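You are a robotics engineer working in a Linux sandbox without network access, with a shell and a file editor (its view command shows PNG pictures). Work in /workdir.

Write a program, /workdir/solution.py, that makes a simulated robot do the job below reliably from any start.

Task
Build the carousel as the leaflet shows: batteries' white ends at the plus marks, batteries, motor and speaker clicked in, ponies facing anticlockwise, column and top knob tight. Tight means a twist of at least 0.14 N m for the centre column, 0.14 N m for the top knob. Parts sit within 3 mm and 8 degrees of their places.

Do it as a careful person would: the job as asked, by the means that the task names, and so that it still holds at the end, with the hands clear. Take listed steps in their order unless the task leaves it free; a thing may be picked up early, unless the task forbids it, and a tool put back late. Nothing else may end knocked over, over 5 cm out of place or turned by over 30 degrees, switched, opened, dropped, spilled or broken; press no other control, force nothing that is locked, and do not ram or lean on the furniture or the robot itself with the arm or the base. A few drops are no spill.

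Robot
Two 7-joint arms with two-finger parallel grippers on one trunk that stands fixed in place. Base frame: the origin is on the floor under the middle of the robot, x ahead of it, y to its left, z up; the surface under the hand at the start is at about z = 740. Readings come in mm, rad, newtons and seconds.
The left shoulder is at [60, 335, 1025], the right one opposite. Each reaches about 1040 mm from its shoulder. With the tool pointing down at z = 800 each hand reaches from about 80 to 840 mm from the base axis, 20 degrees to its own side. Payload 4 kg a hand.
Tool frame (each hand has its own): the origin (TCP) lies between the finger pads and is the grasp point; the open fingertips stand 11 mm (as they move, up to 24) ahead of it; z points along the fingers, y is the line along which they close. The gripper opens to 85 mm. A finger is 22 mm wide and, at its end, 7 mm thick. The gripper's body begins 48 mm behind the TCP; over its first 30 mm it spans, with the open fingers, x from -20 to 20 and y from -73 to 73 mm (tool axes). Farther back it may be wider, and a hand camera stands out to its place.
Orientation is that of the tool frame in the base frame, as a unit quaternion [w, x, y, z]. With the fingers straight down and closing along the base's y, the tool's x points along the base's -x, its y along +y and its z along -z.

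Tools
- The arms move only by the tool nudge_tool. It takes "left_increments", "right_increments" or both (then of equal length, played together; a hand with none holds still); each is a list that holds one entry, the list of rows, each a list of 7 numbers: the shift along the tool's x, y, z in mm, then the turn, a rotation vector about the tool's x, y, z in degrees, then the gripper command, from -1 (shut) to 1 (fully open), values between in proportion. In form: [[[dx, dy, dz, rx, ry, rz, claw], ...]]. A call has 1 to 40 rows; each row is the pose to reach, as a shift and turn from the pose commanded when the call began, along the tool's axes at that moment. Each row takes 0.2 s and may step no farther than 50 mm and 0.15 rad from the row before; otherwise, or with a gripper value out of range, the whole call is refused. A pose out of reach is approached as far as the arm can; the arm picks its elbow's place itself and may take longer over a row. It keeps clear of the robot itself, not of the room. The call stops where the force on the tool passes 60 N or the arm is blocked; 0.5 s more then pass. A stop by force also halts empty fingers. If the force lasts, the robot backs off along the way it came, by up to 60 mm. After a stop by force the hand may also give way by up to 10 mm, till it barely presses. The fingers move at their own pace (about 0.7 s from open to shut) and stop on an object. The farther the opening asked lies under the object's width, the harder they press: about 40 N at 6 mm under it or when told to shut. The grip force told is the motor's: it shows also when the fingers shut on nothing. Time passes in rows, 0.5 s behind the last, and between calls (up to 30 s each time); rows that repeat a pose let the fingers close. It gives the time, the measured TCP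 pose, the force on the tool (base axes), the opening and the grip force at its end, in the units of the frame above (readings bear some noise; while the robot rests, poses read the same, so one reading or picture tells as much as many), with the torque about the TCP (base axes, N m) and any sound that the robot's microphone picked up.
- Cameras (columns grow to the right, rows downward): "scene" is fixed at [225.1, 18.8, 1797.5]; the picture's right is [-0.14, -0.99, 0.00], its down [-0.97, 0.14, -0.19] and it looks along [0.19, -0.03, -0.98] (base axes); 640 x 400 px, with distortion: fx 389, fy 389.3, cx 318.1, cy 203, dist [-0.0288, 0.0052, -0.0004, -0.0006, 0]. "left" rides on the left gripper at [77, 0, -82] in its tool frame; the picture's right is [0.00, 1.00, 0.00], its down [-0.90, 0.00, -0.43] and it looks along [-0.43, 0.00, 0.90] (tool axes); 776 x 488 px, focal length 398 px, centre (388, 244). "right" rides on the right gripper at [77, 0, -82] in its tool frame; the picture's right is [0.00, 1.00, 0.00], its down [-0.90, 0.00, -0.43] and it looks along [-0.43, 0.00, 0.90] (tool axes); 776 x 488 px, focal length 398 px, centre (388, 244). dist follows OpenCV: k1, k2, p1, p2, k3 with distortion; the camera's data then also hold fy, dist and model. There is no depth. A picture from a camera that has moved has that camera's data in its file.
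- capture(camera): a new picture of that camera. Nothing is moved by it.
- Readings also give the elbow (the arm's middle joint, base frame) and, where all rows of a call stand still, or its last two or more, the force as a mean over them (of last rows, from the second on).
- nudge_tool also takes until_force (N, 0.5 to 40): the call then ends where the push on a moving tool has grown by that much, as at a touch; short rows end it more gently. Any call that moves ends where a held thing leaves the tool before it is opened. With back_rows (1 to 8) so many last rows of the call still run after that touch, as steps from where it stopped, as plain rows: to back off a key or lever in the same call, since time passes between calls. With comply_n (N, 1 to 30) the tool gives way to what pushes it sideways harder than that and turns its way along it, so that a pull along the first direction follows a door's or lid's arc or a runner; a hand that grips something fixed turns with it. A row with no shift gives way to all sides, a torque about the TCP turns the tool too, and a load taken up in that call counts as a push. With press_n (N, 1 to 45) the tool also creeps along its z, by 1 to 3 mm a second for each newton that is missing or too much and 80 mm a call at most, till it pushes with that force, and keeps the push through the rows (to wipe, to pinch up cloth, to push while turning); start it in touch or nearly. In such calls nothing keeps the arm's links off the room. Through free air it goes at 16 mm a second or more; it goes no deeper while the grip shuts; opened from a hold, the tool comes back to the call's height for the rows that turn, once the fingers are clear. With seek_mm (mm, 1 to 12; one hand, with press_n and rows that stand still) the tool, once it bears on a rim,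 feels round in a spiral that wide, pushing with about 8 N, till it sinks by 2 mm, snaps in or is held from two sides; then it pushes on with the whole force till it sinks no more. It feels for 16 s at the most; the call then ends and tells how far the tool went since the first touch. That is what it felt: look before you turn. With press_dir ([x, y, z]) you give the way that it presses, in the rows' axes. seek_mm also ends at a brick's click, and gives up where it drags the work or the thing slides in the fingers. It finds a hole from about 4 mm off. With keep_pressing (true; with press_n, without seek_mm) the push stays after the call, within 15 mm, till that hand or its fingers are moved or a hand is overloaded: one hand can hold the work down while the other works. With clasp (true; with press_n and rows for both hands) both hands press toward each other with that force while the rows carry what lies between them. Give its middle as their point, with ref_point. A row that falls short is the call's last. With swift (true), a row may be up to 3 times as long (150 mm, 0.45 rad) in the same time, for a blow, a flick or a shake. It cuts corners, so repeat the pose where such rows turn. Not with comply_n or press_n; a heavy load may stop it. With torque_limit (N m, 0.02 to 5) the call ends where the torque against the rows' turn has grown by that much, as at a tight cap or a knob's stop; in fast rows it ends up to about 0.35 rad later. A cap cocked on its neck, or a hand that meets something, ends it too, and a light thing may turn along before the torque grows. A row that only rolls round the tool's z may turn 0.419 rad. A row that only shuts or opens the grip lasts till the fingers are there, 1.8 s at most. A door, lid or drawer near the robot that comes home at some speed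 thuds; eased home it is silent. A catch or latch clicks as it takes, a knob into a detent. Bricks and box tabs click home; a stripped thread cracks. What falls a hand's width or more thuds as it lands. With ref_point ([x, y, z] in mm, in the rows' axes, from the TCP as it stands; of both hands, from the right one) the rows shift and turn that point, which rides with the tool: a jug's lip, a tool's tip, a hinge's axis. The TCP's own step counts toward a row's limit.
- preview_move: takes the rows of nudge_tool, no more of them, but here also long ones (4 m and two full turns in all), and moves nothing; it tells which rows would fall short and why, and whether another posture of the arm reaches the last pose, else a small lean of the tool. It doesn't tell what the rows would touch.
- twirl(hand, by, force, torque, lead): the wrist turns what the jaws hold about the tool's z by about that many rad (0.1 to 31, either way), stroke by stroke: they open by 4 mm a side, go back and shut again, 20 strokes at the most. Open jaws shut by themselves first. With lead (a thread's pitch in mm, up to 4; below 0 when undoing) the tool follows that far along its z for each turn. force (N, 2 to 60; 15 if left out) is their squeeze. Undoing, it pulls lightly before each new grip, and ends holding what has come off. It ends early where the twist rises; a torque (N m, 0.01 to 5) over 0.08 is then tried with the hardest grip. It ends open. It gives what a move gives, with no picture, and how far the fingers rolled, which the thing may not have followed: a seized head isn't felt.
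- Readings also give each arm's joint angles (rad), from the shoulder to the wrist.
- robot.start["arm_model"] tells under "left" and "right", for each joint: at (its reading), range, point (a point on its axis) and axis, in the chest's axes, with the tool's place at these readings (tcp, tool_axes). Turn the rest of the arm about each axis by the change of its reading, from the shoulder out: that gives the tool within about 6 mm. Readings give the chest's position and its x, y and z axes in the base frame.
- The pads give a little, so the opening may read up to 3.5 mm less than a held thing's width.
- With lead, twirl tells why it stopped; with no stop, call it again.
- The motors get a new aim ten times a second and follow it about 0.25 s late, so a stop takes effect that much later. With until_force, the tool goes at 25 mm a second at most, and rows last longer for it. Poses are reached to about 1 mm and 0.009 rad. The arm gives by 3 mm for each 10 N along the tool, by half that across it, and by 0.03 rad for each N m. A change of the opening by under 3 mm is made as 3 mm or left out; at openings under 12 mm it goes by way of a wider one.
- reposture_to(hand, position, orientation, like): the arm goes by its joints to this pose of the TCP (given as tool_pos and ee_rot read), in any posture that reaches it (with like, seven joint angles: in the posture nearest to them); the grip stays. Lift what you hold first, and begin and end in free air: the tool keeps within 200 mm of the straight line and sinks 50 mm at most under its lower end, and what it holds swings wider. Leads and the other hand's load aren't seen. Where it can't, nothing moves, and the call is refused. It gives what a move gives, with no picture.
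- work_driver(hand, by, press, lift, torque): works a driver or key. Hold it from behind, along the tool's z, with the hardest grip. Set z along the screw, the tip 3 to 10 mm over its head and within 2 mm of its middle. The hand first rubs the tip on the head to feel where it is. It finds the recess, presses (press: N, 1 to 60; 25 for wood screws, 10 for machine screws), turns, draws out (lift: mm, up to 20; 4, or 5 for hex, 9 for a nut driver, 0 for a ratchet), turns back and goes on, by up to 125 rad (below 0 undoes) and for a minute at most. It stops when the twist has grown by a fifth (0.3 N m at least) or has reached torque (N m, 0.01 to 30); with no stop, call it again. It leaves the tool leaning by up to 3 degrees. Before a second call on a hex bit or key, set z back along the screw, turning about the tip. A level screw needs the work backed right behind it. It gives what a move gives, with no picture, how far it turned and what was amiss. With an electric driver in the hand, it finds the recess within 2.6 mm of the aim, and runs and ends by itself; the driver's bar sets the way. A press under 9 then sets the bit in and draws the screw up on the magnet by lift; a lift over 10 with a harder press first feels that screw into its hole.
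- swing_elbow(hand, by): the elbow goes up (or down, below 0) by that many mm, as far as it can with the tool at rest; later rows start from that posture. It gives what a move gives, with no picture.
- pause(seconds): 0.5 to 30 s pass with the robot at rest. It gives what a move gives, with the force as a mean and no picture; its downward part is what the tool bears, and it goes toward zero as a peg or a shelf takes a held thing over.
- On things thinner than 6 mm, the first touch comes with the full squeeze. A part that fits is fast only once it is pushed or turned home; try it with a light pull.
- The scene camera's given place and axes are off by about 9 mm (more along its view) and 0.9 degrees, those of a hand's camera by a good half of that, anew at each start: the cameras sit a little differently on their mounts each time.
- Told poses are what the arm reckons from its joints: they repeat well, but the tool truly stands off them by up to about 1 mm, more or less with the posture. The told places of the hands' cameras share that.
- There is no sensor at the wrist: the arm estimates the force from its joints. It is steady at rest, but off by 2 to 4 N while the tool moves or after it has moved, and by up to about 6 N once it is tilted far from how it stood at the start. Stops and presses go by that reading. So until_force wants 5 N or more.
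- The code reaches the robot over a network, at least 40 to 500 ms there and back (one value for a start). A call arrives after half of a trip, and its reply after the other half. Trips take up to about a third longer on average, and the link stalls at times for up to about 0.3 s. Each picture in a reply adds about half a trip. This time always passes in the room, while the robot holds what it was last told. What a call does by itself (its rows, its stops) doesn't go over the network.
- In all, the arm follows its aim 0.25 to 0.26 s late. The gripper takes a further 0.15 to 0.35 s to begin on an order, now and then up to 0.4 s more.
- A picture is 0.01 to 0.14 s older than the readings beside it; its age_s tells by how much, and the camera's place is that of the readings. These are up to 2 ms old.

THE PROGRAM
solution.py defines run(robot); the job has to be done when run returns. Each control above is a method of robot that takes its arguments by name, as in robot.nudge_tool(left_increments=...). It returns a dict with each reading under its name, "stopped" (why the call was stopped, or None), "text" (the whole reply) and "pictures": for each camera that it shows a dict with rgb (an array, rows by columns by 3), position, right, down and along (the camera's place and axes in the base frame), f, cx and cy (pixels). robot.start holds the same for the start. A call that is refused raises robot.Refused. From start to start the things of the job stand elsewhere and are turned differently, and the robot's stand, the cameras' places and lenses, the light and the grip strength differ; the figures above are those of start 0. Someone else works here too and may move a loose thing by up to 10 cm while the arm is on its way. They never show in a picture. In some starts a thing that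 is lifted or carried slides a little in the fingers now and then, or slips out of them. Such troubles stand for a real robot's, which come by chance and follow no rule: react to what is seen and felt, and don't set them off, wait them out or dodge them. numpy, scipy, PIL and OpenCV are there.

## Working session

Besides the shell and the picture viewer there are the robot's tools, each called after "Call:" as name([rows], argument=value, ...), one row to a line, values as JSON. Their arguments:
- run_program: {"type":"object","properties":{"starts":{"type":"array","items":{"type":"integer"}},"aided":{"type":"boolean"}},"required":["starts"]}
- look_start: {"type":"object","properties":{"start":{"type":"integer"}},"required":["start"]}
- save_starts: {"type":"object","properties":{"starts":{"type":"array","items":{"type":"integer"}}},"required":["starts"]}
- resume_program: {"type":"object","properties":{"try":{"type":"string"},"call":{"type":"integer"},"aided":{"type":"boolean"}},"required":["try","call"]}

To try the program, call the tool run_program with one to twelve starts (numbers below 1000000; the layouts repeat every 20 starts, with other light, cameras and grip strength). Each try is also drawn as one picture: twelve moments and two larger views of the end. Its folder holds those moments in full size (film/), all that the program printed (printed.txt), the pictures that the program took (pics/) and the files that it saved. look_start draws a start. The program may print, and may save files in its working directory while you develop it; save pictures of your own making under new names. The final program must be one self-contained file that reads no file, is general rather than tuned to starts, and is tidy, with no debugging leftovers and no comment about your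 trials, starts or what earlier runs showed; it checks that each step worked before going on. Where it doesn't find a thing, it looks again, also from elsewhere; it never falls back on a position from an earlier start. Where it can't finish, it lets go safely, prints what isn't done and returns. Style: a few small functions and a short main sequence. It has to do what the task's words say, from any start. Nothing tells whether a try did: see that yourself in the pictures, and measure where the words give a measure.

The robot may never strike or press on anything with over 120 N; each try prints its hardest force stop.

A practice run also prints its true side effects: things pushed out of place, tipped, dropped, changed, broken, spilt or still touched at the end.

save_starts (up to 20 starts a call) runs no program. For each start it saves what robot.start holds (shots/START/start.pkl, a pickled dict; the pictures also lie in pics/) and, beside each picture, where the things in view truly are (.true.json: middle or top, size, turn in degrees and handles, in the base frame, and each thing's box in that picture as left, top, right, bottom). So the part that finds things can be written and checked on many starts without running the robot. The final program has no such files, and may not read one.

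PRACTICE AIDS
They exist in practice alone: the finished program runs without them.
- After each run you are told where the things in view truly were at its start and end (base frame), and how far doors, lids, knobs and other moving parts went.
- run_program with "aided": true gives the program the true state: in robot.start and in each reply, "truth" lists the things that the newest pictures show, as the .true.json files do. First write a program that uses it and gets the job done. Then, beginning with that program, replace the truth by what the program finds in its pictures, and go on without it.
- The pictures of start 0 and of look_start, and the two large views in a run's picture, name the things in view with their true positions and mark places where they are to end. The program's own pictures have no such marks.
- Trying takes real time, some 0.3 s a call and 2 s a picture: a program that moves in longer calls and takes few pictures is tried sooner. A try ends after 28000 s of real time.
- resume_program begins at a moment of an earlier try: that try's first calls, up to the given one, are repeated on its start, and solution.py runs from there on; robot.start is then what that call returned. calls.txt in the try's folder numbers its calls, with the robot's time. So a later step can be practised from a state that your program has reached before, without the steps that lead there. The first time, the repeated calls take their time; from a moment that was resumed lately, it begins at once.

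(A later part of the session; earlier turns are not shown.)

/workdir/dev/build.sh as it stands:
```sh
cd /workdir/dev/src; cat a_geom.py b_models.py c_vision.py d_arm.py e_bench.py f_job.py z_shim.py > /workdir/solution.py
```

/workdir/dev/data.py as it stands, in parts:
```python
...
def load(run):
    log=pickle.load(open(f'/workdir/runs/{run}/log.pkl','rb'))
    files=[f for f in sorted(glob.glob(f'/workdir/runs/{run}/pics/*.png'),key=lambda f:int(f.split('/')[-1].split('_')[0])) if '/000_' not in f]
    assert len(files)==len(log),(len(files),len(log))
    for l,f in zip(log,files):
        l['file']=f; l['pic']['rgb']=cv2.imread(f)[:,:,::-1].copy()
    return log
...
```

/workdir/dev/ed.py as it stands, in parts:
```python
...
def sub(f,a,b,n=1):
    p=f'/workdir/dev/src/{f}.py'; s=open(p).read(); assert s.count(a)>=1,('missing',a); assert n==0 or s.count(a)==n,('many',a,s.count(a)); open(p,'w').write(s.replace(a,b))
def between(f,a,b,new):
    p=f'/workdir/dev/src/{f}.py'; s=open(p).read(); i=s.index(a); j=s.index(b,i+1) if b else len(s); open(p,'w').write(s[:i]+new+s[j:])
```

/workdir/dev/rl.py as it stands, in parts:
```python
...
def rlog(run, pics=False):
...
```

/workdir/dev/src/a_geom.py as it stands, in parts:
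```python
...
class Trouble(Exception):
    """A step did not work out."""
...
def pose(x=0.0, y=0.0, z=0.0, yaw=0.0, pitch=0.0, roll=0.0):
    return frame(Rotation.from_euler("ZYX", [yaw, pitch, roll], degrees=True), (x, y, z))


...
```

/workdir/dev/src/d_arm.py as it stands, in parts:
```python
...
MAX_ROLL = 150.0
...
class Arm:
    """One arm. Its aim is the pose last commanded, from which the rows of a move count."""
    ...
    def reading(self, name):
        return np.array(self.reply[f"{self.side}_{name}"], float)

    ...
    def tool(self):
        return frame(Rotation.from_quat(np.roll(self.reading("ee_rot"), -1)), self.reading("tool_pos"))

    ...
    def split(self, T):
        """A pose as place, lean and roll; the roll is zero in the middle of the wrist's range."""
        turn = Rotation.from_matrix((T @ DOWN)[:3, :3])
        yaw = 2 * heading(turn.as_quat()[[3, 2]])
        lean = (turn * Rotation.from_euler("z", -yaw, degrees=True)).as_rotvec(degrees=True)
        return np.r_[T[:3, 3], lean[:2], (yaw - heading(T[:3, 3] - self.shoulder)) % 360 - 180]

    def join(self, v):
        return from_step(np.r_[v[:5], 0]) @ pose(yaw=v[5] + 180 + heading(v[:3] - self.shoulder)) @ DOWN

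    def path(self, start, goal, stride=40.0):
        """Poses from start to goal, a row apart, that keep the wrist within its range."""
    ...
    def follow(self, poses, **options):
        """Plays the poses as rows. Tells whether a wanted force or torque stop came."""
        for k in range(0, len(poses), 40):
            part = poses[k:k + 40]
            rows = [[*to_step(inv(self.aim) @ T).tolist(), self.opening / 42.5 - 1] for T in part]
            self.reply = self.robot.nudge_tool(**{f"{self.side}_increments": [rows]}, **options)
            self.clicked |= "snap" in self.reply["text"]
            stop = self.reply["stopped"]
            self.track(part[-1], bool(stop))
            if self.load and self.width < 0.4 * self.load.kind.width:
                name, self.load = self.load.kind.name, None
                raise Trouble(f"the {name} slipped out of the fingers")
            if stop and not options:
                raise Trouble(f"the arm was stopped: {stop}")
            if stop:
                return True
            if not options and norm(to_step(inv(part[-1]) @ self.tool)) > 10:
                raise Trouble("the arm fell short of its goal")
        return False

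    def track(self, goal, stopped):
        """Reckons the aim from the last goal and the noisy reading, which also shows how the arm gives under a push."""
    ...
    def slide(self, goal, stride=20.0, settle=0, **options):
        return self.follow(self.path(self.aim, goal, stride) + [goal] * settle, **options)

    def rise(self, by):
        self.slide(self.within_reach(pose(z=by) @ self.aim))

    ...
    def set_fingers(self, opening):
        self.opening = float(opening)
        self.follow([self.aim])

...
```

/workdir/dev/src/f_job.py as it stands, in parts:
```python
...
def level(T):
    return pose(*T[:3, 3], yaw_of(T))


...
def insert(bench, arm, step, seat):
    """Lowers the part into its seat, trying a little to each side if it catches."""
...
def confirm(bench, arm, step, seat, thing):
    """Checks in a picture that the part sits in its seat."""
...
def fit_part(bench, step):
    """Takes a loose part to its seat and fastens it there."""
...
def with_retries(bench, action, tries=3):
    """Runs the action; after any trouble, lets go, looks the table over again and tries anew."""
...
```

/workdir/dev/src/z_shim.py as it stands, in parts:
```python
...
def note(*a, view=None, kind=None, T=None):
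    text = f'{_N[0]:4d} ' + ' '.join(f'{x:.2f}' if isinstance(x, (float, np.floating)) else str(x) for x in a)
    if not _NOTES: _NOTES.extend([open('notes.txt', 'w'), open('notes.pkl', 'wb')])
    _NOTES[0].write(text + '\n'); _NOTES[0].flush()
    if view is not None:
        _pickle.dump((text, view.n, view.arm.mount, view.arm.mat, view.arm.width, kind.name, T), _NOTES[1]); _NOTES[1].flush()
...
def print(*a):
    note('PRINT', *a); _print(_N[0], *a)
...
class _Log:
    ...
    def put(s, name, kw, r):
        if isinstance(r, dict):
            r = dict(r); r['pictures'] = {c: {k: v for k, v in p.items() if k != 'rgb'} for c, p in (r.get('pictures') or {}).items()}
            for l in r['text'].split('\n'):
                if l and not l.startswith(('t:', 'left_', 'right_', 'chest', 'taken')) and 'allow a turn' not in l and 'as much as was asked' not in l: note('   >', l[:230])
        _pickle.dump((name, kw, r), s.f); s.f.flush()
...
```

```bash
cd /workdir/dev; cat src/f_job.py; cat rl.py tv.py vn.py ed.py
```

```text
# ---------------------------------------------------------------- choosing a grip

LEANS = [(0, 0), (4, 0), (-4, 0), (8, 0), (-8, 0), (14, 0), (-14, 0), (20, 0), (-20, 0)]
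IMPOSSIBLE = 1000.0


@dataclass
class Plan:
    """An arm, its tool's pose in the part's frame, and the part's pose at the end."""
    cost: float
    arm: Arm
    grip: np.ndarray
    target: np.ndarray


def grip_pose(kind, turn, lean):
    pitch, roll = lean
    lift = 9 * abs(np.sin(np.radians(pitch)))
    return pose(*kind.tips) @ pose(z=lift, yaw=turn) @ DOWN @ pose(pitch=pitch, roll=roll) @ pose(z=-TIP)


def pose_cost(arm, T, rise, points, tight, roomy):
    """How awkward it is for the arm to come straight down to this pose."""
    stretch = arm.stretch(pose(z=rise) @ T)
    bearing = heading(T[:3, 3] - arm.shoulder)
    roll = abs((yaw_of(T) - bearing + 180) % 360 - 180)
    if stretch > REACH or roll > MAX_ROLL - 3:
        return IMPOSSIBLE
    points = apply(T, points)
    return (max(0, stretch - 680) / 20 + (roll / 100) ** 4 + max(0, -arm.sign * bearing - 45) / 8
            + 30 * (tight(points) < 0).any() + 3 * (tight(points) < 0).sum() + 0.2 * (roomy(points) < 0).sum())


def plan_move(bench, thing, target, entry, free_turn=False, upright=False):
    """The best way for one arm to take the thing to the target."""
    kind = thing.kind
    reliefs = bench.relief(0.5, thing), bench.relief(10, thing)
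    wide, narrow = hand_points(kind.width + 14), hand_points(kind.width + 4.5)
    spins = range(0, 360, 15 if free_turn or not kind.period else kind.period)
    best = Plan(np.inf, None, None, None)
    for arm, lean in product(bench.arms, LEANS[:1] if upright else LEANS):
        grips = {turn: grip_pose(kind, turn, lean) for turn in range(0, 360, 15)}
        putting = {turn: pose_cost(arm, target @ grip, entry, narrow, *reliefs) for turn, grip in grips.items()}
        for turn in kind.grips:
            spin = min(spins, key=lambda s: putting[(turn + s) % 360])
            cost = pose_cost(arm, thing.pose @ grips[turn], 25, wide, *reliefs) + putting[(turn + spin) % 360] + norm(lean) / 2
            if cost < best.cost:
                best = Plan(cost, arm, grips[turn], target @ pose(yaw=spin))
    return best


def free_places(bench, thing, places, room=30):
    """Those of the places (x, y) where the bare mat has room for the thing."""
    reach = thing.kind.radius + room
    disc = np.vstack([ring(r, 0, 16) for r in np.linspace(5, reach, 5)])
    places = np.array([(x, y, TABLE, 0) for x, y in places])
    bare = np.max([np.prod(spot_match(view, TABLE_TOP, disc, places), axis=0) for view in bench.views], axis=0)
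    gaps = bench.relief(8, thing)
    return [pose(*place) for place in places[bare > 0.85] if gaps(disc[:, :3] + place[:3]).min() > -1]


def plan_relay(bench, thing, step, seat):
    """A move to a free place on the mat, from which a second move gets the thing to its seat."""
    options = []
    for place in free_places(bench, thing, product(range(360, 640, 30), range(-330, 331, 30))):
        options.append((norm(place[:2, 3] - (480, 0)), place))
    plans = []
    for _, place in sorted(options, key=lambda option: option[0])[:6]:
        for turn in range(0, step.kind.period or 1, 90):
            stop = place @ pose(yaw=yaw_of(thing.pose) + turn)
            first, start = plan_move(bench, thing, stop, 15), thing.pose
            thing.pose = stop
            second = plan_move(bench, thing, seat, step.entry, upright=step.fastening == "screw")
            thing.pose = start
            plans.append(replace(first, cost=first.cost + second.cost + 10))
    return min(plans, key=lambda plan: plan.cost, default=Plan(np.inf, None, None, None))


# ---------------------------------------------------------------- handling

def look_from(bench, arm, thing, tool):
    """Measures a thing from above, with the hand turned as in this pose."""
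    kind = thing.kind
    height = max(85, 1.8 * kind.radius, kind.height + 55)
    for _ in range(3):
        over = tool.copy()
        over[:3, 3] = apply(thing.pose, (0, 0, height))
        over[2, 3] += max(0, 20 - bench.relief(10)(apply(over, hand_points(70))).min())
        bench.travel(arm, arm.within_reach(over, height / 2), 70)
        view = arm.look()
        if bench.sight(view, thing) < 15:
            return view
    raise Trouble(f"the {kind.name} does not stay put")


def pick(bench, plan, thing):
    arm, kind, planned = plan.arm, thing.kind, thing.pose
    look_from(bench, arm, thing, thing.pose @ plan.grip)
    if apart(thing.pose, planned) > 10:
        raise Trouble(f"the {kind.name} was moved")
    goal = thing.pose @ plan.grip
    clearance = kind.height - kind.tips[2] + 6
    arm.opening = kind.width + 14
    arm.slide(arm.within_reach(pose(z=clearance) @ goal), 15, settle=3)
    if arm.slide(goal, 5, settle=2, until_force=9):
        raise Trouble(f"the fingers met something beside the {kind.name}")
    arm.set_fingers(0)
    if abs(arm.width - kind.width) > 3:
        raise Trouble(f"the fingers missed the {kind.name}")
    arm.load, arm.hold = thing, inv(plan.grip)
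    note('gripped', kind.name, arm.width)
    debug_hold(arm)
    arm.slide(arm.within_reach(pose(z=22) @ arm.aim), 8)


def release(arm):
    """Lets go and draws the fingers up clear of the thing."""
    thing, arm.load = arm.load, None
    thing.pose = level(arm.aim @ arm.hold)
    arm.set_fingers(max(arm.width + 4.5, 13))
    arm.slide(arm.within_reach(pose(z=thing.kind.height - thing.kind.tips[2] + 8) @ arm.aim), 10)


def level(T):
    return pose(*T[:3, 3], yaw_of(T))


def put_down(bench, arm, place):
    thing = arm.load
    bench.travel(arm, arm.within_reach(pose(z=15) @ place @ inv(arm.hold)))
    arm.sink(20, 6)
    release(arm)
    thing.pose[2, 3] = place[2, 3]


def check_hold(arm, view):
    """Measures how the part sits in the fingers."""
    kind = arm.load.kind

    def held(step):
        return pose(z=TIP - 5) @ from_step(step) @ pose(z=5 - TIP) @ arm.hold

    spreads = (3, 0.5, 0.15, 0.5, 1, 3 if kind.period else 0)
    step, share = solve(lambda s: [(view, moved(kind.edges, view.tool @ held(s)))], spreads, (8, 5, 3, 2))
    note('hold', kind.name, step, share, view=view, kind=kind, T=view.tool @ held(step))
    if share > 0.35:
        arm.hold = held(step)
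    view.hide(kind.solids, view.tool @ arm.hold)


def line_up(bench, arm, step, seat):
    """Holds the part just above its seat, by a picture of both. Returns the tool's pose with the part seated."""
    anchor = bench.built(step.anchor)
    bench.travel(arm, arm.within_reach(pose(z=step.entry + 12) @ anchor.pose @ seat @ inv(arm.hold)))
    view = arm.look()
    check_hold(arm, view)
    if step.kind.radius < 40:
        T, share = refine([view], step.anchor, anchor.pose, (0.5, 0.5, 0, 0, 0, 0.5), (8, 5, 3, 2))
        note('anchor', to_step(inv(anchor.pose) @ T), share, view=view, kind=step.anchor, T=T)
        if share < 0.35:
            raise Trouble(f"the {step.anchor.name} is not where it was")
        bench.update(anchor, T)
    return nearest_turn(step.kind, anchor.pose @ seat, arm.aim @ arm.hold) @ inv(arm.hold)


def insert(bench, arm, step, seat):
    """Lowers the part into its seat, trying a little to each side if it catches."""
    for offset in [(0, 0), *ring(0.9, 0, 6)[:, :2]]:
        goal = pose(*offset) @ line_up(bench, arm, step, seat)
        arm.slide(pose(z=step.entry) @ goal, settle=3)
        touched = arm.sink(step.entry + 6, 6)
        note('insert', step.kind.name, offset, touched, arm.tool[:3, 3] - goal[:3, 3], arm.clicked, 'z', (arm.tool @ arm.hold)[2, 3] - TABLE)
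        if not touched:
            raise Trouble(f"the {step.kind.name} met no seat")
        if arm.tool[2, 3] - goal[2, 3] < step.slack:
            return
    raise Trouble(f"the {step.kind.name} did not go in")


def click_in(arm, seat):
    """Presses the part home, in the grip and, if that brings no click, with the closed fingertips."""
    kind = arm.load.kind
    if not arm.clicked and kind is not MOTOR:
        arm.sink(18, 24, 1)
    release(arm)
    if not arm.clicked:
        arm.set_fingers(0)
        arm.sink(26, 25, 1)
        note('pushed', arm.clicked, apply(arm.tool, (0, 0, TIP))[2] - seat[2, 3] - kind.height)
        arm.rise(15)
    if not arm.clicked:
        raise Trouble(f"the {kind.name} did not click in")


def twist(arm):
    """The twist against the tool about the vertical, in N m, as the mean of several readings."""
    readings = []
    for _ in range(6):
        arm.follow([arm.aim])
        readings.append(arm.reading("moment")[2])
    return np.mean(readings)


def screw_down(arm):
    """Turns the part clockwise stroke by stroke till it is tight, pressing so that the base stays put."""
    thing = arm.load
    axis = level(arm.aim @ arm.hold)
    for _ in range(12):
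        start = arm.aim
        sweep = arm.split(start)[5] + MAX_ROLL - 10
        poses = [axis @ pose(yaw=-a) @ inv(axis) @ start for a in np.arange(0, sweep, 8)]
        stopped = arm.follow(poses, press_n=10, torque_limit=0.28)
        note('stroke', stopped, sweep, arm.split(arm.tool), arm.reading('contact_force'), arm.reading('moment'), arm.reply['stopped'])
        if stopped:
            m = twist(arm)
            note('twist', m, arm.reading('contact_force'))
            if abs(m) > 0.2:
                release(arm)
                return
        arm.load = None
        arm.set_fingers(thing.kind.width + 8)
        note('opened', arm.split(arm.tool))
        arm.slide(arm.join(np.r_[axis[:2, 3], start[2, 3] - sweep / 360, 0, 0, MAX_ROLL - 10]), settle=2)
        arm.set_fingers(0)
        arm.load = thing
    raise Trouble(f"the {thing.kind.name} did not get tight")


def confirm(bench, arm, step, seat, thing):
    """Checks in a picture that the part sits in its seat."""
    anchor = bench.built(step.anchor)
    thing.pose = anchor.pose @ seat
    if thing.kind.radius > 40:
        look_from(bench, arm, thing, arm.aim)
    else:
        view = look_from(bench, arm, anchor, arm.aim)
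        thing.pose, share = refine([view], thing.kind, anchor.pose @ seat)
        note('confirm', to_step(inv(anchor.pose @ seat) @ thing.pose), share, view=view, kind=thing.kind, T=thing.pose)
    thing.built = True


def fit_part(bench, step):
    """Takes a loose part to its seat and fastens it there."""
    anchor = bench.built(step.anchor)
    for _ in range(3):
        seat = anchor.pose @ step.seat
        options = [(plan_move(bench, thing, seat, step.entry, upright=step.fastening == "screw"), thing)
                   for thing in bench.loose(step.kind)]
        if not options:
            raise Trouble(f"no {step.kind.name} was found")
        plan, thing = min(options, key=lambda option: option[0].cost)
        note('plan', step.kind.name, plan.arm.side, plan.cost, plan.arm.split(thing.pose @ plan.grip).round(), plan.arm.split(plan.target @ plan.grip).round())
        relay = plan_relay(bench, thing, step, seat) if plan.cost > 20 else plan
        if min(relay.cost, plan.cost) >= IMPOSSIBLE:
            raise Trouble(f"the {step.kind.name} is out of reach")
        if relay.cost >= plan.cost:
            break
        note('relay', relay.arm.side, relay.cost, relay.target[:2, 3])
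        pick(bench, relay, thing)
        put_down(bench, relay.arm, relay.target)
    arm, seat = plan.arm, inv(anchor.pose) @ plan.target
    if step.kind.radius > 40 or step is STEPS[0]:
        look_from(bench, arm, anchor, plan.target @ plan.grip)
    pick(bench, plan, thing)
    arm.clicked = False
    insert(bench, arm, step, seat)
    if step.kind is CANOPY:
        seat[2, 3] = (arm.tool @ arm.hold)[2, 3] - anchor.pose[2, 3]
    if step.fastening == "click":
        click_in(arm, anchor.pose @ seat)
    elif step.fastening == "screw":
        screw_down(arm)
    else:
        release(arm)
    confirm(bench, arm, step, seat, thing)


def let_go(bench):
    """Sets down whatever is held, on a free place of the mat, and lifts the hands clear."""
    for arm in bench.arms:
        if arm.load:
            here = arm.aim @ arm.hold
            places = free_places(bench, arm.load, product(range(340, 640, 20), range(-400, 401, 20)))
            places = [place @ pose(yaw=yaw_of(here)) for place in places]
            places = [place for place in places if arm.stretch(place @ inv(arm.hold)) < REACH - 20 and abs(arm.split(place @ inv(arm.hold))[5]) < MAX_ROLL]
            put_down(bench, arm, min(places, key=lambda place: apart(place, here)))
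        elif arm.opening == 0:
            arm.set_fingers(arm.width + 13)


def with_retries(bench, action, tries=3):
    """Runs the action; after any trouble, lets go, looks the table over again and tries anew."""
    for attempt in range(tries):
        try:
            if attempt:
                let_go(bench)
                bench.survey()
            action()
            return True
        except Trouble as trouble:
            print(f"Trouble: {trouble}.")
    return False


def run(robot):
    bench = Bench(robot)
    bench.survey()
    for step in STEPS:
        if not with_retries(bench, lambda: fit_part(bench, step), 2):
            return
    for arm in bench.arms:
        bench.park(arm)
import pickle, glob, numpy as np, cv2, os
np.set_printoptions(precision=2,suppress=True,linewidth=200)
def rlog(run, pics=False):
    L=[]; f=open(f'/workdir/runs/{run}/log.pkl','rb')
    while True:
        try: L.append(pickle.load(f))
        except EOFError: break
    files=sorted(glob.glob(f'/workdir/runs/{run}/pics/*.png'),key=lambda f:int(f.split('/')[-1].split('_')[0]))
    rest=[x for x in files if '/000_' not in x]
    for i,(n,kw,r) in enumerate(L):
        if not isinstance(r,dict): continue
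        for c,p in r['pictures'].items():
            p['file']=f'/workdir/runs/{run}/pics/000_{c}.png' if i==0 else (rest.pop(0) if rest else None)
            if pics: p['rgb']=rgb(p)
    return L
def rgb(p): return cv2.imread(p['file'])[:,:,::-1].copy()
def extra(r): return [l for l in r['text'].split('\n') if not l.startswith(('t:','left_','right_','chest')) and 'allow a turn' not in l] if isinstance(r,dict) else r
def show(ims,cols,out='/tmp/a.png'):
    h,w=max(i.shape[0] for i in ims),max(i.shape[1] for i in ims)
    W=np.zeros((h*((len(ims)+cols-1)//cols),w*cols,3),np.uint8)
    for k,i in enumerate(ims): W[h*(k//cols):h*(k//cols)+i.shape[0],w*(k%cols):w*(k%cols)+i.shape[1]]=i
    cv2.imwrite(out,W[:,:,::-1])
from rl import *
import json, time, sys, types
for f in ('a_geom','b_models','c_vision'): exec(open(f'/workdir/dev/src/{f}.py').read())
NAMES={'carousel base':('base',90),'crown gear':('crown gear',0),'turntable':('turntable',0),'pony':('pony',0),'striped canopy':('canopy',0),'collar':('collar',0),'battery':('battery',90),'carousel motor':('motor',-90),'speaker':('speaker',0),'centre column':('centre column',0),'top knob':('top knob',0)}
def tpose(t):
    n,o=NAMES[t['name']]; T=pose(t['centre'][0],t['centre'][1],t['foot_top_z'][0],t['yaw']+o)
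    return n,(T@pose(-6.45) if n=='motor' else T)
def views_of(run):
    L=rlog(run); arms={s:types.SimpleNamespace(side=s,mount=np.eye(4),width=85,mat=None) for s in ('left','right')}; V=[]; truth=[]
    for i,(n,kw,r) in enumerate(L):
        if not isinstance(r,dict): continue
        for s in arms:
            if s+'_grip_width' in r: arms[s].width=r[s+'_grip_width']
        for t in r.get('truth',[]):
            if t['name'] in NAMES:
                k,T=tpose(t)
                if not any(k==k2 and apart(T,T2)<3 for k2,T2 in truth): truth.append((k,T))
        if n=='capture' and kw['camera']!='scene':
            p=r['pictures'][kw['camera']]; p['rgb']=rgb(p); v=View(arms[kw['camera']],p); v.i=i; V.append(v)
    for s,a in arms.items(): a.mat=mat_colour([v for v in V if v.arm is a][:6])
    return V,truth,arms
def crop(v,kind,T,what='spots',size=220,E=None):
    P=v.project(apply(T,np.vstack(kind.solids))); c=(P.min(0)+P.max(0))/2; half=(P.max(0)-P.min(0)).max()*0.62+4; sc=size/2/half
    im=cv2.warpAffine(v.rgb,np.array([[sc,0,-(c[0]-half)*sc],[0,sc,-(c[1]-half)*sc]]),(size,size),flags=cv2.INTER_CUBIC); im=np.clip(im*1.2,0,255).astype(np.uint8)
    groups=kind.spots if what=='spots' else [('e',kind.edges)] if what=='edges' else []
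    for col,S in groups:
        S=moved(S,T)
        if what=='spots': Q=v.project(S[:,:3])[v.faces(T[:3,3],S[:,6:9])]
        else: Q=outline(v,S)[0]; Q=Q[v.faces(S[:,:3],S[:,6:9])&(v.clear[v.cells(Q)]>0)]
        for q in Q: cv2.circle(im,tuple(int(round(u)) for u in (q-c+half)*sc),1,(0,255,0) if col.startswith('not') else (255,0,255),-1)
    return im
def label(im,t): cv2.putText(im,t,(2,12),0,0.42,(255,255,0),1); return im
# vn.py run [regex] : crops of the noted fits
from tv import *
import re
KINDS={k.name:k for k in globals().values() if isinstance(k,Kind)}
def notes(run):
    f=open(f'/workdir/runs/{run}/notes.pkl','rb'); N=[]
    while True:
        try: N.append(pickle.load(f))
        except EOFError: return N
def getview(L,n):
    text,i,mount,mat,width,kind,T=n; p=list(L[i][2]['pictures'].values())[0]; p=dict(p,rgb=rgb(p))
    return View(types.SimpleNamespace(mount=mount,mat=mat,width=width),p)
if __name__=='__main__':
    ims=[]; size=int(os.environ.get('S',250))
    for run in sys.argv[1].split(','):
        L=rlog(run)
        for n in notes(run):
            if re.search(sys.argv[2] if len(sys.argv)>2 else '',n[0]):
                ims.append(label(crop(getview(L,n),KINDS[n[5]],n[6],os.environ.get('W','edges'),size),n[0][:30]))
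    show(ims[:36],1500//size)
import re
def sub(f,a,b,n=1):
    p=f'/workdir/dev/src/{f}.py'; s=open(p).read(); assert s.count(a)>=1,('missing',a); assert n==0 or s.count(a)==n,('many',a,s.count(a)); open(p,'w').write(s.replace(a,b))
def between(f,a,b,new):
    p=f'/workdir/dev/src/{f}.py'; s=open(p).read(); i=s.index(a); j=s.index(b,i+1) if b else len(s); open(p,'w').write(s[:i]+new+s[j:])
```

```bash
cd /workdir/dev; cat > /tmp/s.py <<'E'
import sys; sys.path.insert(0,'/workdir/dev')
from rl import *
L=rlog('013_start3')
for i,(n,kw,r) in enumerate(L):
    if i<164 or i>225 or not isinstance(r,dict) or 't' not in r: continue
    s='right' if 'right_increments' in kw else 'left'
    rows=kw.get(s+'_increments',[[]])[0]
    tr=[(t['name'][:6],t['centre'],round(t['yaw'])) for t in r.get('truth',[]) if t['name'] in('centre column',)]
    print(i,n[:5],len(rows),{k:v for k,v in kw.items() if 'incr' not in k},np.array(r[s+'_tool_pos']),round(np.degrees(r[s+'_joint angles'][6])),r[s+'_grip_width'],r[s+'_grasp_force'],r[s+'_contact_force'][2],r[s+'_moment'][2],tr)
E
python3 /tmp/s.py; ls /workdir/runs; ls /workdir/runs/013_start3
```

```text
164 nudge 2 {} [ 493.3 -248.4  896.8] -16 21.6 29.6 0.6 0.14 [('centre', [494.0, -248.0, 872.0], -55)]
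165 nudge 11 {} [487.4  43.  899.4] -13 21.6 29.2 0.0 0.09 [('centre', [487.0, 44.0, 875.0], -22)]
167 nudge 4 {} [488.4  44.3 886.6] -14 21.6 29.5 1.4 0.33 [('centre', [489.0, 44.0, 862.0], -22)]
168 nudge 11 {'until_force': 6} [488.1  44.1 876. ] -14 21.6 29.9 1.2 0.14 [('centre', [488.0, 44.0, 851.0], -22)]
169 nudge 19 {'press_n': 10, 'torque_limit': 0.28} [488.7  44.7 875.4] -137 21.6 30.3 8.8 0.05 [('centre', [488.0, 44.0, 851.0], -166)]
170 nudge 1 {} [488.7  44.8 875.3] -137 28.8 0.1 1.5 0.06 [('centre', [488.0, 44.0, 851.0], -166)]
171 nudge 37 {} [487.9  43.9 870.2] 107 28.8 0.1 0.4 0.06 [('centre', [488.0, 44.0, 851.0], -166)]
172 nudge 1 {} [487.8  44.4 870.3] 107 21.2 29.8 0.9 0.12 [('centre', [488.0, 44.0, 851.0], -166)]
173 nudge 35 {'press_n': 10, 'torque_limit': 0.28} [489.1  44.7 870.1] -29 21.2 30.0 0.8 0.05 [('centre', [488.0, 44.0, 851.0], 39)]
174 nudge 1 {} [489.1  44.7 870.1] -29 21.2 29.4 0.7 0.06 [('centre', [488.0, 44.0, 851.0], 39)]
175 nudge 1 {} [489.1  44.7 870.1] -29 21.2 30.0 0.6 0.05 [('centre', [488.0, 44.0, 851.0], 39)]
176 nudge 1 {} [489.1  44.7 870.1] -29 21.2 29.6 0.6 0.06 [('centre', [488.0, 44.0, 851.0], 39)]
177 nudge 1 {} [489.1  44.7 870.1] -29 21.2 30.0 0.5 0.06 [('centre', [488.0, 44.0, 851.0], 39)]
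178 nudge 1 {} [489.1  44.7 870.1] -29 21.2 29.9 0.5 0.05 [('centre', [488.0, 44.0, 851.0], 39)]
179 nudge 1 {} [489.1  44.7 870.1] -29 21.2 29.6 0.6 0.06 [('centre', [488.0, 44.0, 851.0], 39)]
180 nudge 1 {} [489.1  44.7 870.1] -29 28.8 0.0 0.4 0.06 [('centre', [488.0, 44.0, 851.0], 39)]
181 nudge 22 {} [488.1  44.1 869.4] 108 28.8 0.2 0.5 0.22 [('centre', [488.0, 44.0, 851.0], 39)]
182 nudge 1 {} [488.2  44.1 869.6] 108 21.2 29.5 0.8 0.2 [('centre', [488.0, 44.0, 851.0], 40)]
183 nudge 35 {'press_n': 10, 'torque_limit': 0.28} [488.4  44.4 868.6] -127 21.2 29.8 8.4 0.03 [('centre', [488.0, 44.0, 850.0], 127)]
184 nudge 1 {} [488.4  44.4 868.7] -127 28.8 0.1 0.5 0.02 [('centre', [488.0, 44.0, 850.0], 127)]
185 nudge 37 {} [488.   43.7 863.9] 110 28.8 0.0 4.3 0.13 [('centre', [488.0, 45.0, 850.0], 21)]
186 nudge 1 {} [488.   44.7 863.9] 110 21.2 29.7 4.2 0.19 [('centre', [488.0, 45.0, 851.0], 21)]
187 nudge 36 {'press_n': 10, 'torque_limit': 0.28} [488.1  44.5 863.3] -131 21.2 29.8 11.1 0.23 [('centre', [488.0, 45.0, 850.0], 101)]
188 nudge 1 {} [488.   44.5 863.3] -131 29.7 0.0 2.0 0.19 [('centre', [488.0, 45.0, 850.0], 102)]
189 nudge 37 {} [488.4  45.2 863.8] 111 29.7 0.1 9.2 0.15 [('centre', [488.0, 45.0, 850.0], 20)]
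190 nudge 1 {} [488.4  45.1 863.8] 111 21.2 30.4 9.4 0.13 [('centre', [488.0, 45.0, 850.0], 20)]
191 nudge 35 {'press_n': 10, 'torque_limit': 0.28} [488.4  45.1 863.1] -122 21.2 29.7 8.5 0.23 [('centre', [488.0, 45.0, 850.0], 108)]
192 nudge 1 {} [488.4  45.  863.2] -122 29.7 0.1 0.3 0.2 [('centre', [488.0, 45.0, 850.0], 108)]
193 nudge 36 {} [488.4  45.1 863.8] 112 29.7 0.0 11.3 0.05 [('centre', [488.0, 45.0, 850.0], 19)]
194 nudge 1 {} [488.2  45.1 863.9] 112 21.2 29.9 11.5 0.1 [('centre', [488.0, 45.0, 850.0], 19)]
195 nudge 35 {'press_n': 10, 'torque_limit': 0.28} [488.   45.3 863.1] -121 21.2 30.1 11.3 0.21 [('centre', [488.0, 45.0, 850.0], 107)]
196 nudge 1 {} [488.1  45.2 863.2] -121 29.7 0.1 1.6 0.21 [('centre', [488.0, 45.0, 850.0], 107)]
197 nudge 37 {} [488.4  45.1 863.6] 113 29.7 0.1 12.9 0.32 [('centre', [488.0, 45.0, 850.0], 19)]
198 nudge 1 {} [488.4  45.2 863.6] 113 21.2 30.0 12.5 0.37 [('centre', [488.0, 45.0, 850.0], 19)]
199 nudge 35 {'press_n': 10, 'torque_limit': 0.28} [487.9  45.2 863.1] -120 21.2 30.0 9.2 0.22 [('centre', [488.0, 45.0, 850.0], 107)]
200 nudge 1 {} [488.   45.2 863.3] -120 29.7 0.1 1.7 0.19 [('centre', [488.0, 45.0, 850.0], 107)]
201 nudge 36 {} [488.8  45.1 863.4] 114 29.7 0.1 15.5 -0.02 [('centre', [488.0, 45.0, 850.0], 19)]
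202 nudge 1 {} [488.4  45.  863.5] 114 21.2 29.7 15.6 -0.06 [('centre', [488.0, 45.0, 850.0], 19)]
203 nudge 35 {'press_n': 10, 'torque_limit': 0.28} [488.3  44.8 863.5] 98 21.2 29.9 0.5 0.19 [('centre', [488.0, 45.0, 850.0], 0)]
204 nudge 1 {} [488.4  44.8 863.5] 98 21.2 29.7 0.4 0.2 [('centre', [488.0, 45.0, 850.0], 0)]
205 nudge 1 {} [488.4  44.7 863.5] 98 21.2 30.0 0.3 0.2 [('centre', [488.0, 45.0, 850.0], 0)]
206 nudge 1 {} [488.4  44.7 863.5] 98 21.2 29.3 0.3 0.2 [('centre', [488.0, 45.0, 850.0], 0)]
207 nudge 1 {} [488.4  44.7 863.5] 98 21.2 29.5 0.3 0.2 [('centre', [488.0, 45.0, 850.0], 0)]
208 nudge 1 {} [488.4  44.7 863.5] 98 21.2 29.8 0.3 0.2 [('centre', [488.0, 45.0, 850.0], 0)]
209 nudge 1 {} [488.4  44.7 863.5] 98 21.2 29.5 0.3 0.19 [('centre', [488.0, 45.0, 850.0], 0)]
210 nudge 1 {} [488.4  44.7 863.7] 98 29.7 0.0 0.9 0.16 [('centre', [488.0, 45.0, 850.0], 0)]
211 nudge 5 {} [488.3  45.3 863.6] 114 29.7 0.0 8.0 0.14 [('centre', [488.0, 45.0, 850.0], 16)]
212 nudge 1 {} [488.1  45.  863.8] 115 21.2 29.7 7.0 0.15 [('centre', [488.0, 45.0, 850.0], 16)]
213 nudge 35 {'press_n': 10, 'torque_limit': 0.28} [488.2  44.8 863.2] -119 21.2 29.6 10.0 0.07 [('centre', [488.0, 45.0, 850.0], 104)]
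214 nudge 1 {} [488.2  44.9 863.3] -119 29.7 0.1 2.3 0.06 [('centre', [488.0, 45.0, 850.0], 104)]
215 nudge 37 {} [489.2  45.5 863.4] 115 29.7 0.1 15.8 0.06 [('centre', [488.0, 45.0, 850.0], 15)]
216 nudge 1 {} [489.2  45.1 863.4] 115 21.2 29.5 16.4 0.0 [('centre', [488.0, 45.0, 850.0], 15)]
217 nudge 35 {'press_n': 10, 'torque_limit': 0.28} [489.1  44.5 863.8] 72 21.2 29.9 1.8 0.15 [('centre', [488.0, 45.0, 850.0], -33)]
218 nudge 1 {} [489.1  44.4 863.8] 72 21.2 29.4 1.3 0.16 [('centre', [488.0, 45.0, 850.0], -33)]
219 nudge 1 {} [489.1  44.4 863.8] 72 21.2 29.6 1.3 0.16 [('centre', [488.0, 45.0, 850.0], -33)]
220 nudge 1 {} [489.1  44.4 863.8] 72 21.2 29.7 1.4 0.16 [('centre', [488.0, 45.0, 850.0], -33)]
221 nudge 1 {} [489.1  44.4 863.8] 72 21.2 29.6 1.4 0.16 [('centre', [488.0, 45.0, 850.0], -33)]
222 nudge 1 {} [489.1  44.4 863.8] 72 21.2 30.0 1.3 0.16 [('centre', [488.0, 45.0, 850.0], -33)]
223 nudge 1 {} [489.1  44.4 863.8] 72 21.2 30.2 1.3 0.16 [('centre', [488.0, 45.0, 850.0], -33)]
224 nudge 1 {} [489.2  44.4 864. ] 72 29.7 0.1 1.5 0.11 [('centre', [488.0, 45.0, 850.0], -33)]
225 nudge 9 {} [488.5  45.2 863.5] 116 29.7 0.0 10.9 0.05 [('centre', [488.0, 45.0, 850.0], 12)]
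002_start0
003_start0
004_start0
005_start0
006_start0
007_start0
008_start0
008_start2
009_start20
009_start21
009_start22
009_start23
009_start24
009_start25
009_start26
009_start27
009_start28
009_start29
010_start1
011_start1
011_start3
012_start1
012_start3
013_start1
013_start3
calls.txt
film
film.png
log.pkl
notes.pkl
notes.txt
pics
printed.txt
solution.py
```

View /workdir/start0/pics/000_scene.png

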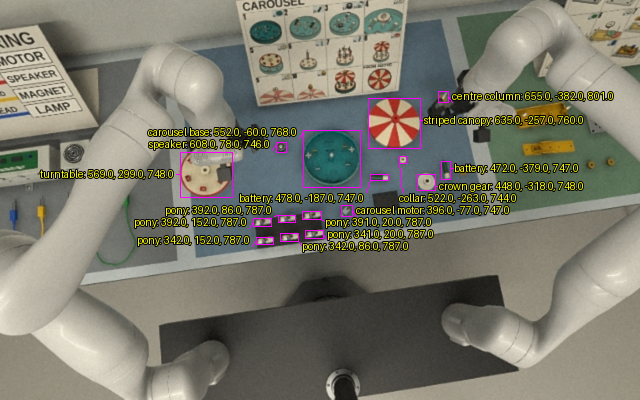

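```bash
cd /workdir/dev; cat > /tmp/exp.py <<'E'

def run(robot):
    robot.start.setdefault("arm_model", {s: {"point": [[0,0,0],[60,335*k,0]]} for s,k in (("left",1),("right",-1))})
    arm = Arm(robot, "right"); arm.opening = 0
    axis = pose(*arm.tool[:3,3])
    def st(t): print(t, arm.split(arm.tool)[[0,1,2,5]], 'aim', arm.split(arm.aim)[[2,5]], arm.reading('contact_force'), arm.reading('moment')[2], [(t['name'][:6],t['centre'][2],round(t['yaw'])) for t in arm.reply.get('truth',[]) if t['name'] in('centre column','turntable')])
    def turn(sweep, **o):
        start = pose(z=arm.tool[2,3]-arm.aim[2,3]-4.5) @ arm.aim
        return arm.follow([axis @ pose(z=-a/360, yaw=-a) @ inv(axis) @ start for a in np.r_[0, 0, np.linspace(0, sweep, int(sweep/8)+2), sweep, sweep]], **o)
    height = arm.tool[2,3]
    for k in range(16):
        r0 = arm.split(arm.aim)[5]
        s = turn(r0 + 128, torque_limit=0.2); st(f'stroke {s}')
        if s:
            turn(12); st(' test')
        m = arm.reading('moment')[2]; aim = arm.aim
        height -= (r0 - arm.split(arm.aim)[5]) / 360
        arm.set_fingers(30); st(' open'); tw = m - arm.reading('moment')[2]
        print('TWIST', round(tw,2))
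        if k < 2:
            arm.follow([arm.aim]); st(' still')
        else:
            arm.aim = aim
        if tw > 0.2: break
        arm.slide(arm.join(np.r_[axis[:2,3], height, 0, 0, 140]), settle=2); st(' back')
        arm.set_fingers(0)
    arm.rise(80)
E
cd src; cat a_geom.py b_models.py c_vision.py d_arm.py /tmp/exp.py z_shim.py > /workdir/solution.py
```

```text
(no output)
```

Call:
resume_program(try="013_start3", call=168, aided=true)

```text
start 3: the program ran to its end; ended at 456 s after 37 calls; force stops 0; side effects: none; picture: runs/014_start3/film.png
truly, at the start (base frame, mm): carousel base middle [488.0, 45.0, 768.0], turned -86.0 degrees; crown gear middle [657.0, -129.0, 748.0], turned 3.0 degrees; turntable middle [533.0, 260.0, 748.0], turned -135.0 degrees; pony middle [312.0, 308.0, 787.0], turned -90.0 degrees; pony middle [312.0, 242.0, 787.0], turned -90.0 degrees; pony middle [312.0, 176.0, 787.0], turned -90.0 degrees; pony middle [362.0, 308.0, 787.0], turned -90.0 degrees; pony middle [362.0, 242.0, 787.0], turned -90.0 degrees; pony middle [362.0, 176.0, 787.0], turned -90.0 degrees; striped canopy middle [505.0, -136.0, 760.0], turned -178.0 degrees; collar middle [622.0, -265.0, 744.0], turned -153.0 degrees; battery middle [297.0, -232.0, 747.0], turned -57.0 degrees; battery middle [651.0, 53.0, 747.0], turned -112.0 degrees; carousel motor middle [334.0, -31.0, 747.0], turned 97.0 degrees; speaker middle [323.0, 34.0, 746.0], turned -152.0 degrees; centre column middle [494.0, -248.0, 801.0], turned -55.0 degrees
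truly, at the end (base frame, mm): carousel base middle [488.0, 44.0, 768.0], turned -84.0 degrees; crown gear middle [488.0, 44.0, 762.0], turned 95.0 degrees; turntable middle [488.0, 44.0, 778.0], turned 156.0 degrees; pony middle [312.0, 308.0, 787.0], turned -90.0 degrees; pony middle [312.0, 242.0, 787.0], turned -90.0 degrees; pony middle [312.0, 176.0, 787.0], turned -90.0 degrees; pony middle [362.0, 308.0, 787.0], turned -90.0 degrees; pony middle [362.0, 242.0, 787.0], turned -90.0 degrees; pony middle [362.0, 176.0, 787.0], turned -90.0 degrees; striped canopy middle [505.0, -136.0, 760.0], turned -178.0 degrees; battery middle [493.0, 1.0, 755.0], turned -85.0 degrees; centre column middle [488.0, 44.0, 847.0], turned -38.0 degrees; top knob middle [538.0, -283.0, 755.0], turned 172.0 degrees; cell rest middle [357.0, -95.0, 745.0], turned -90.0 degrees; green plug middle [477.0, 630.0, 747.0], turned -90.0 degrees; pony stand middle [337.0, 242.0, 747.0], turned -90.0 degrees
centre', 850.0, 120)]
14  open [ 488.7    43.9   869.5  -127.66] aim [ 869.5  -127.86] [-1.6  1.8  1.4] 0.3 [('turnta', 778.0, 153), ('centre', 850.0, 120)]
14 TWIST 0.0
15  back [488.1   44.1  874.8  140.05] aim [874.49 140.02] [-0.6  1.7  1.5] 0.15 [('turnta', 778.0, 153), ('centre', 850.0, 120)]
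17 stroke True [488.4   44.7  875.    96.08] aim [875.    96.09] [-0.9  1.7  2.2] 0.35 [('turnta', 778.0, 153), ('centre', 850.0, 76)]
18  test [488.5   44.8  874.9   84.38] aim [870.47  84.09] [-2.1 -1.4 10.1] 0.2 [('turnta', 778.0, 153), ('centre', 850.0, 65)]
19  open [488.5   44.8  874.9   84.38] aim [874.9   84.21] [-0.3  0.2  1.4] 0.2 [('turnta', 778.0, 153), ('centre', 850.0, 65)]
19 TWIST 0.0
20  back [488.2   44.3  873.6  139.93] aim [873.92 139.97] [0.2 0.8 0.8] 0.18 [('turnta', 778.0, 153), ('centre', 850.0, 65)]
22 stroke False [ 488.7    44.1   873.1  -127.84] aim [ 868.66 -128.02] [-0.7  0.9  8.4] 0.13 [('turnta', 778.0, 153), ('centre', 849.0, 157)]
23  open [ 488.9   44.1  873.  -127.9] aim [ 873.   -127.97] [-0.5  2.2  0.9] 0.12 [('turnta', 778.0, 153), ('centre', 849.0, 157)]
23 TWIST 0.01
24  back [488.5   43.7  873.3  139.88] aim [873.35 139.95] [-1.   0.6  1.7] 0.21 [('turnta', 778.0, 153), ('centre', 849.0, 157)]
26 stroke False [ 488.9    44.3   873.   -127.59] aim [ 868.46 -128.03] [-1.8  0.8  7.9] 0.25 [('turnta', 778.0, 153), ('centre', 848.0, -111)]
27  open [ 488.9    44.3   873.   -127.59] aim [ 873.   -127.85] [-0.9  1.4  1.1] 0.2 [('turnta', 778.0, 153), ('centre', 848.0, -111)]
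27 TWIST 0.05
28  back [488.4   44.6  872.8  140.15] aim [872.71 140.06] [-1.  -0.3  0.9] 0.24 [('turnta', 778.0, 153), ('centre', 848.0, -111)]
30 stroke False [ 488.5   43.9  871.9 -128. ] aim [ 867.46 -128.03] [-1.   1.8  8.5] 0.21 [('turnta', 778.0, 153), ('centre', 847.0, -19)]
31  open [ 488.6    43.8   871.9  -127.98] aim [ 871.9  -128.01] [-1.   1.4  1.6] 0.18 [('turnta', 778.0, 153), ('centre', 847.0, -19)]
31 TWIST 0.03
32  back [488.    43.7  871.9  140.19] aim [871.9  140.08] [-1.5  1.7  1.7] 0.08 [('turnta', 778.0, 153), ('centre', 847.0, -19)]
34 stroke True [488.9   43.6  871.8  120.82] aim [871.8  120.77] [-0.3 -0.7  2.2] 0.03 [('turnta', 778.0, 156), ('centre', 847.0, -31)]
35  test [488.7   44.   871.6  109.42] aim [867.27 108.77] [ 0.1 -2.4  8.2] 0.32 [('turnta', 778.0, 156), ('centre', 847.0, -38)]
36  open [488.6   43.9  871.7  109.42] aim [871.7  109.03] [1.1 0.5 1.6] 0.07 [('turnta', 778.0, 156), ('centre', 847.0, -38)]
36 TWIST 0.25
```

```bash
cd /workdir/runs/014_start3; head -30 notes.txt | cut -c1-220
```

```text
   1    > stopped in row 11 (right hand): the torque grew by the amount asked; the commanded pose is now the measured one
   1 PRINT stroke True [488.    44.4  875.8  -45.37] aim [875.8  -45.35] [-1.3 -0.3  1. ] 0.15 [('turnta', 778.0, 153), ('centre', 851.0, -74)]
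   2 PRINT  test [488.1   44.8  875.6  -57.01] aim [871.27 -57.35] [-2.9 -0.8  9.6] 0.27 [('turnta', 778.0, 153), ('centre', 851.0, -86)]
   3 PRINT  open [488.1   44.7  875.6  -57.11] aim [875.6  -57.25] [-1.3  0.5  3.1] 0.26 [('turnta', 778.0, 153), ('centre', 851.0, -86)]
   3 PRINT TWIST 0.01
   4 PRINT  still [488.1   44.7  875.6  -57.11] aim [875.6 -57.2] [-1.4  0.6  3.1] 0.27 [('turnta', 778.0, 153), ('centre', 851.0, -86)]
   5 PRINT  back [488.4   44.1  871.   139.73] aim [871.   139.89] [0.8 1.4 1.8] 0.18 [('turnta', 778.0, 153), ('centre', 851.0, -86)]
   7    > stopped in row 35 (right hand): the torque grew by the amount asked; the commanded pose is now the measured one
   7 PRINT stroke True [488.5   44.1  870.6  -95.31] aim [870.6  -95.34] [0.  1.  0.5] 0.24 [('turnta', 778.0, 153), ('centre', 851.0, 39)]
   8 PRINT  test [ 488.7    44.3   870.5  -107.02] aim [ 866.07 -107.34] [-1.7 -2.2  8.9] 0.26 [('turnta', 778.0, 153), ('centre', 850.0, 28)]
   9 PRINT  open [ 488.6    44.2   870.5  -107.02] aim [ 870.5  -107.21] [ 0.2 -0.9  1. ] 0.25 [('turnta', 778.0, 153), ('centre', 851.0, 28)]
   9 PRINT TWIST 0.01
  10 PRINT  still [ 488.6    44.2   870.5  -107.02] aim [ 870.5  -107.13] [ 0.2 -0.9  1. ] 0.26 [('turnta', 778.0, 153), ('centre', 851.0, 28)]
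  11 PRINT  back [487.9   43.8  869.7  139.83] aim [869.7  139.93] [0.2 0.3 0.7] 0.35 [('turnta', 778.0, 153), ('centre', 851.0, 28)]
  13 PRINT stroke False [ 488.7    43.9   869.5  -127.66] aim [ 864.96 -128.  ] [-1.8  1.5  7.4] 0.30 [('turnta', 778.0, 153), ('centre', 850.0, 120)]
  14 PRINT  open [ 488.7    43.9   869.5  -127.66] aim [ 869.5  -127.86] [-1.6  1.8  1.4] 0.30 [('turnta', 778.0, 153), ('centre', 850.0, 120)]
  14 PRINT TWIST 0.00
  15 PRINT  back [488.1   44.1  874.8  140.05] aim [874.49 140.02] [-0.6  1.7  1.5] 0.15 [('turnta', 778.0, 153), ('centre', 850.0, 120)]
  17    > stopped in row 10 (right hand): the torque grew by the amount asked; the commanded pose is now the measured one
  17 PRINT stroke True [488.4   44.7  875.    96.08] aim [875.    96.09] [-0.9  1.7  2.2] 0.35 [('turnta', 778.0, 153), ('centre', 850.0, 76)]
  18 PRINT  test [488.5   44.8  874.9   84.38] aim [870.47  84.09] [-2.1 -1.4 10.1] 0.20 [('turnta', 778.0, 153), ('centre', 850.0, 65)]
  19 PRINT  open [488.5   44.8  874.9   84.38] aim [874.9   84.21] [-0.3  0.2  1.4] 0.20 [('turnta', 778.0, 153), ('centre', 850.0, 65)]
  19 PRINT TWIST 0.00
  20 PRINT  back [488.2   44.3  873.6  139.93] aim [873.92 139.97] [0.2 0.8 0.8] 0.18 [('turnta', 778.0, 153), ('centre', 850.0, 65)]
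  22 PRINT stroke False [ 488.7    44.1   873.1  -127.84] aim [ 868.66 -128.02] [-0.7  0.9  8.4] 0.13 [('turnta', 778.0, 153), ('centre', 849.0, 157)]
  23 PRINT  open [ 488.9   44.1  873.  -127.9] aim [ 873.   -127.97] [-0.5  2.2  0.9] 0.12 [('turnta', 778.0, 153), ('centre', 849.0, 157)]
  23 PRINT TWIST 0.01
  24 PRINT  back [488.5   43.7  873.3  139.88] aim [873.35 139.95] [-1.   0.6  1.7] 0.21 [('turnta', 778.0, 153), ('centre', 849.0, 157)]
  26 PRINT stroke False [ 488.9    44.3   873.   -127.59] aim [ 868.46 -128.03] [-1.8  0.8  7.9] 0.25 [('turnta', 778.0, 153), ('centre', 848.0, -111)]
  27 PRINT  open [ 488.9    44.3   873.   -127.59] aim [ 873.   -127.85] [-0.9  1.4  1.1] 0.20 [('turnta', 778.0, 153), ('centre', 848.0, -111)]
```

```bash
cd /workdir/dev; python3 - <<'E'
from ed import *
sub('d_arm','''            self.track(part[-1], bool(stop))
''','''            if any(T is not self.aim for T in part):
                self.track(part[-1], bool(stop))
''')
between('f_job','def twist(arm):','def confirm(','''def press_and_turn(arm, axis, sweep, **options):
    """Turns clockwise about the upright axis, pressing so that the base stays put."""
    start = pose(z=arm.tool[2, 3] - arm.aim[2, 3] - 5) @ arm.aim
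    turns = np.r_[0, 0, np.linspace(0, sweep, int(sweep / 8) + 2), sweep, sweep]
    return arm.follow([axis @ pose(z=-PITCH * a / 360, yaw=-a) @ inv(axis) @ start for a in turns], **options)


def screw_down(arm):
    """Turns the part stroke by stroke till it is tight. The twist is the torque that goes when the fingers open."""
    kind, axis, height = arm.load.kind, level(arm.aim @ arm.hold), arm.tool[2, 3]
    arm.load = None
    for _ in range(24):
        roll = arm.split(arm.aim)[5]
        if press_and_turn(arm, axis, max(1, roll + MAX_ROLL - 25), torque_limit=0.22):
            press_and_turn(arm, axis, 15)
        height -= PITCH * (roll - arm.split(arm.aim)[5]) / 360
        loaded = arm.reading("moment")[2]
        arm.set_fingers(kind.width + 8)
        twist = loaded - arm.reading("moment")[2]
        note('stroke', roll, arm.split(arm.tool)[[2, 5]], height, 'twist', twist)
        if twist > 1.4 * TIGHT:
            arm.rise(kind.height - kind.tips[2] + 13)
            return
        arm.slide(arm.join(np.r_[axis[:2, 3], height, 0, 0, MAX_ROLL - 10]), settle=2)
        arm.set_fingers(0)
    raise Trouble(f"the {kind.name} did not get tight")


''')
sub('f_job','''# ---------------------------------------------------------------- handling
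''','''# ---------------------------------------------------------------- handling

PITCH = 1.0
TIGHT = 0.14

''')
sub('f_job','''        if not with_retries(bench, lambda: fit_part(bench, step), 2):''','''        if not with_retries(bench, lambda: fit_part(bench, step), 1):''')
E
sh build.sh
```

```text
(no output)
```

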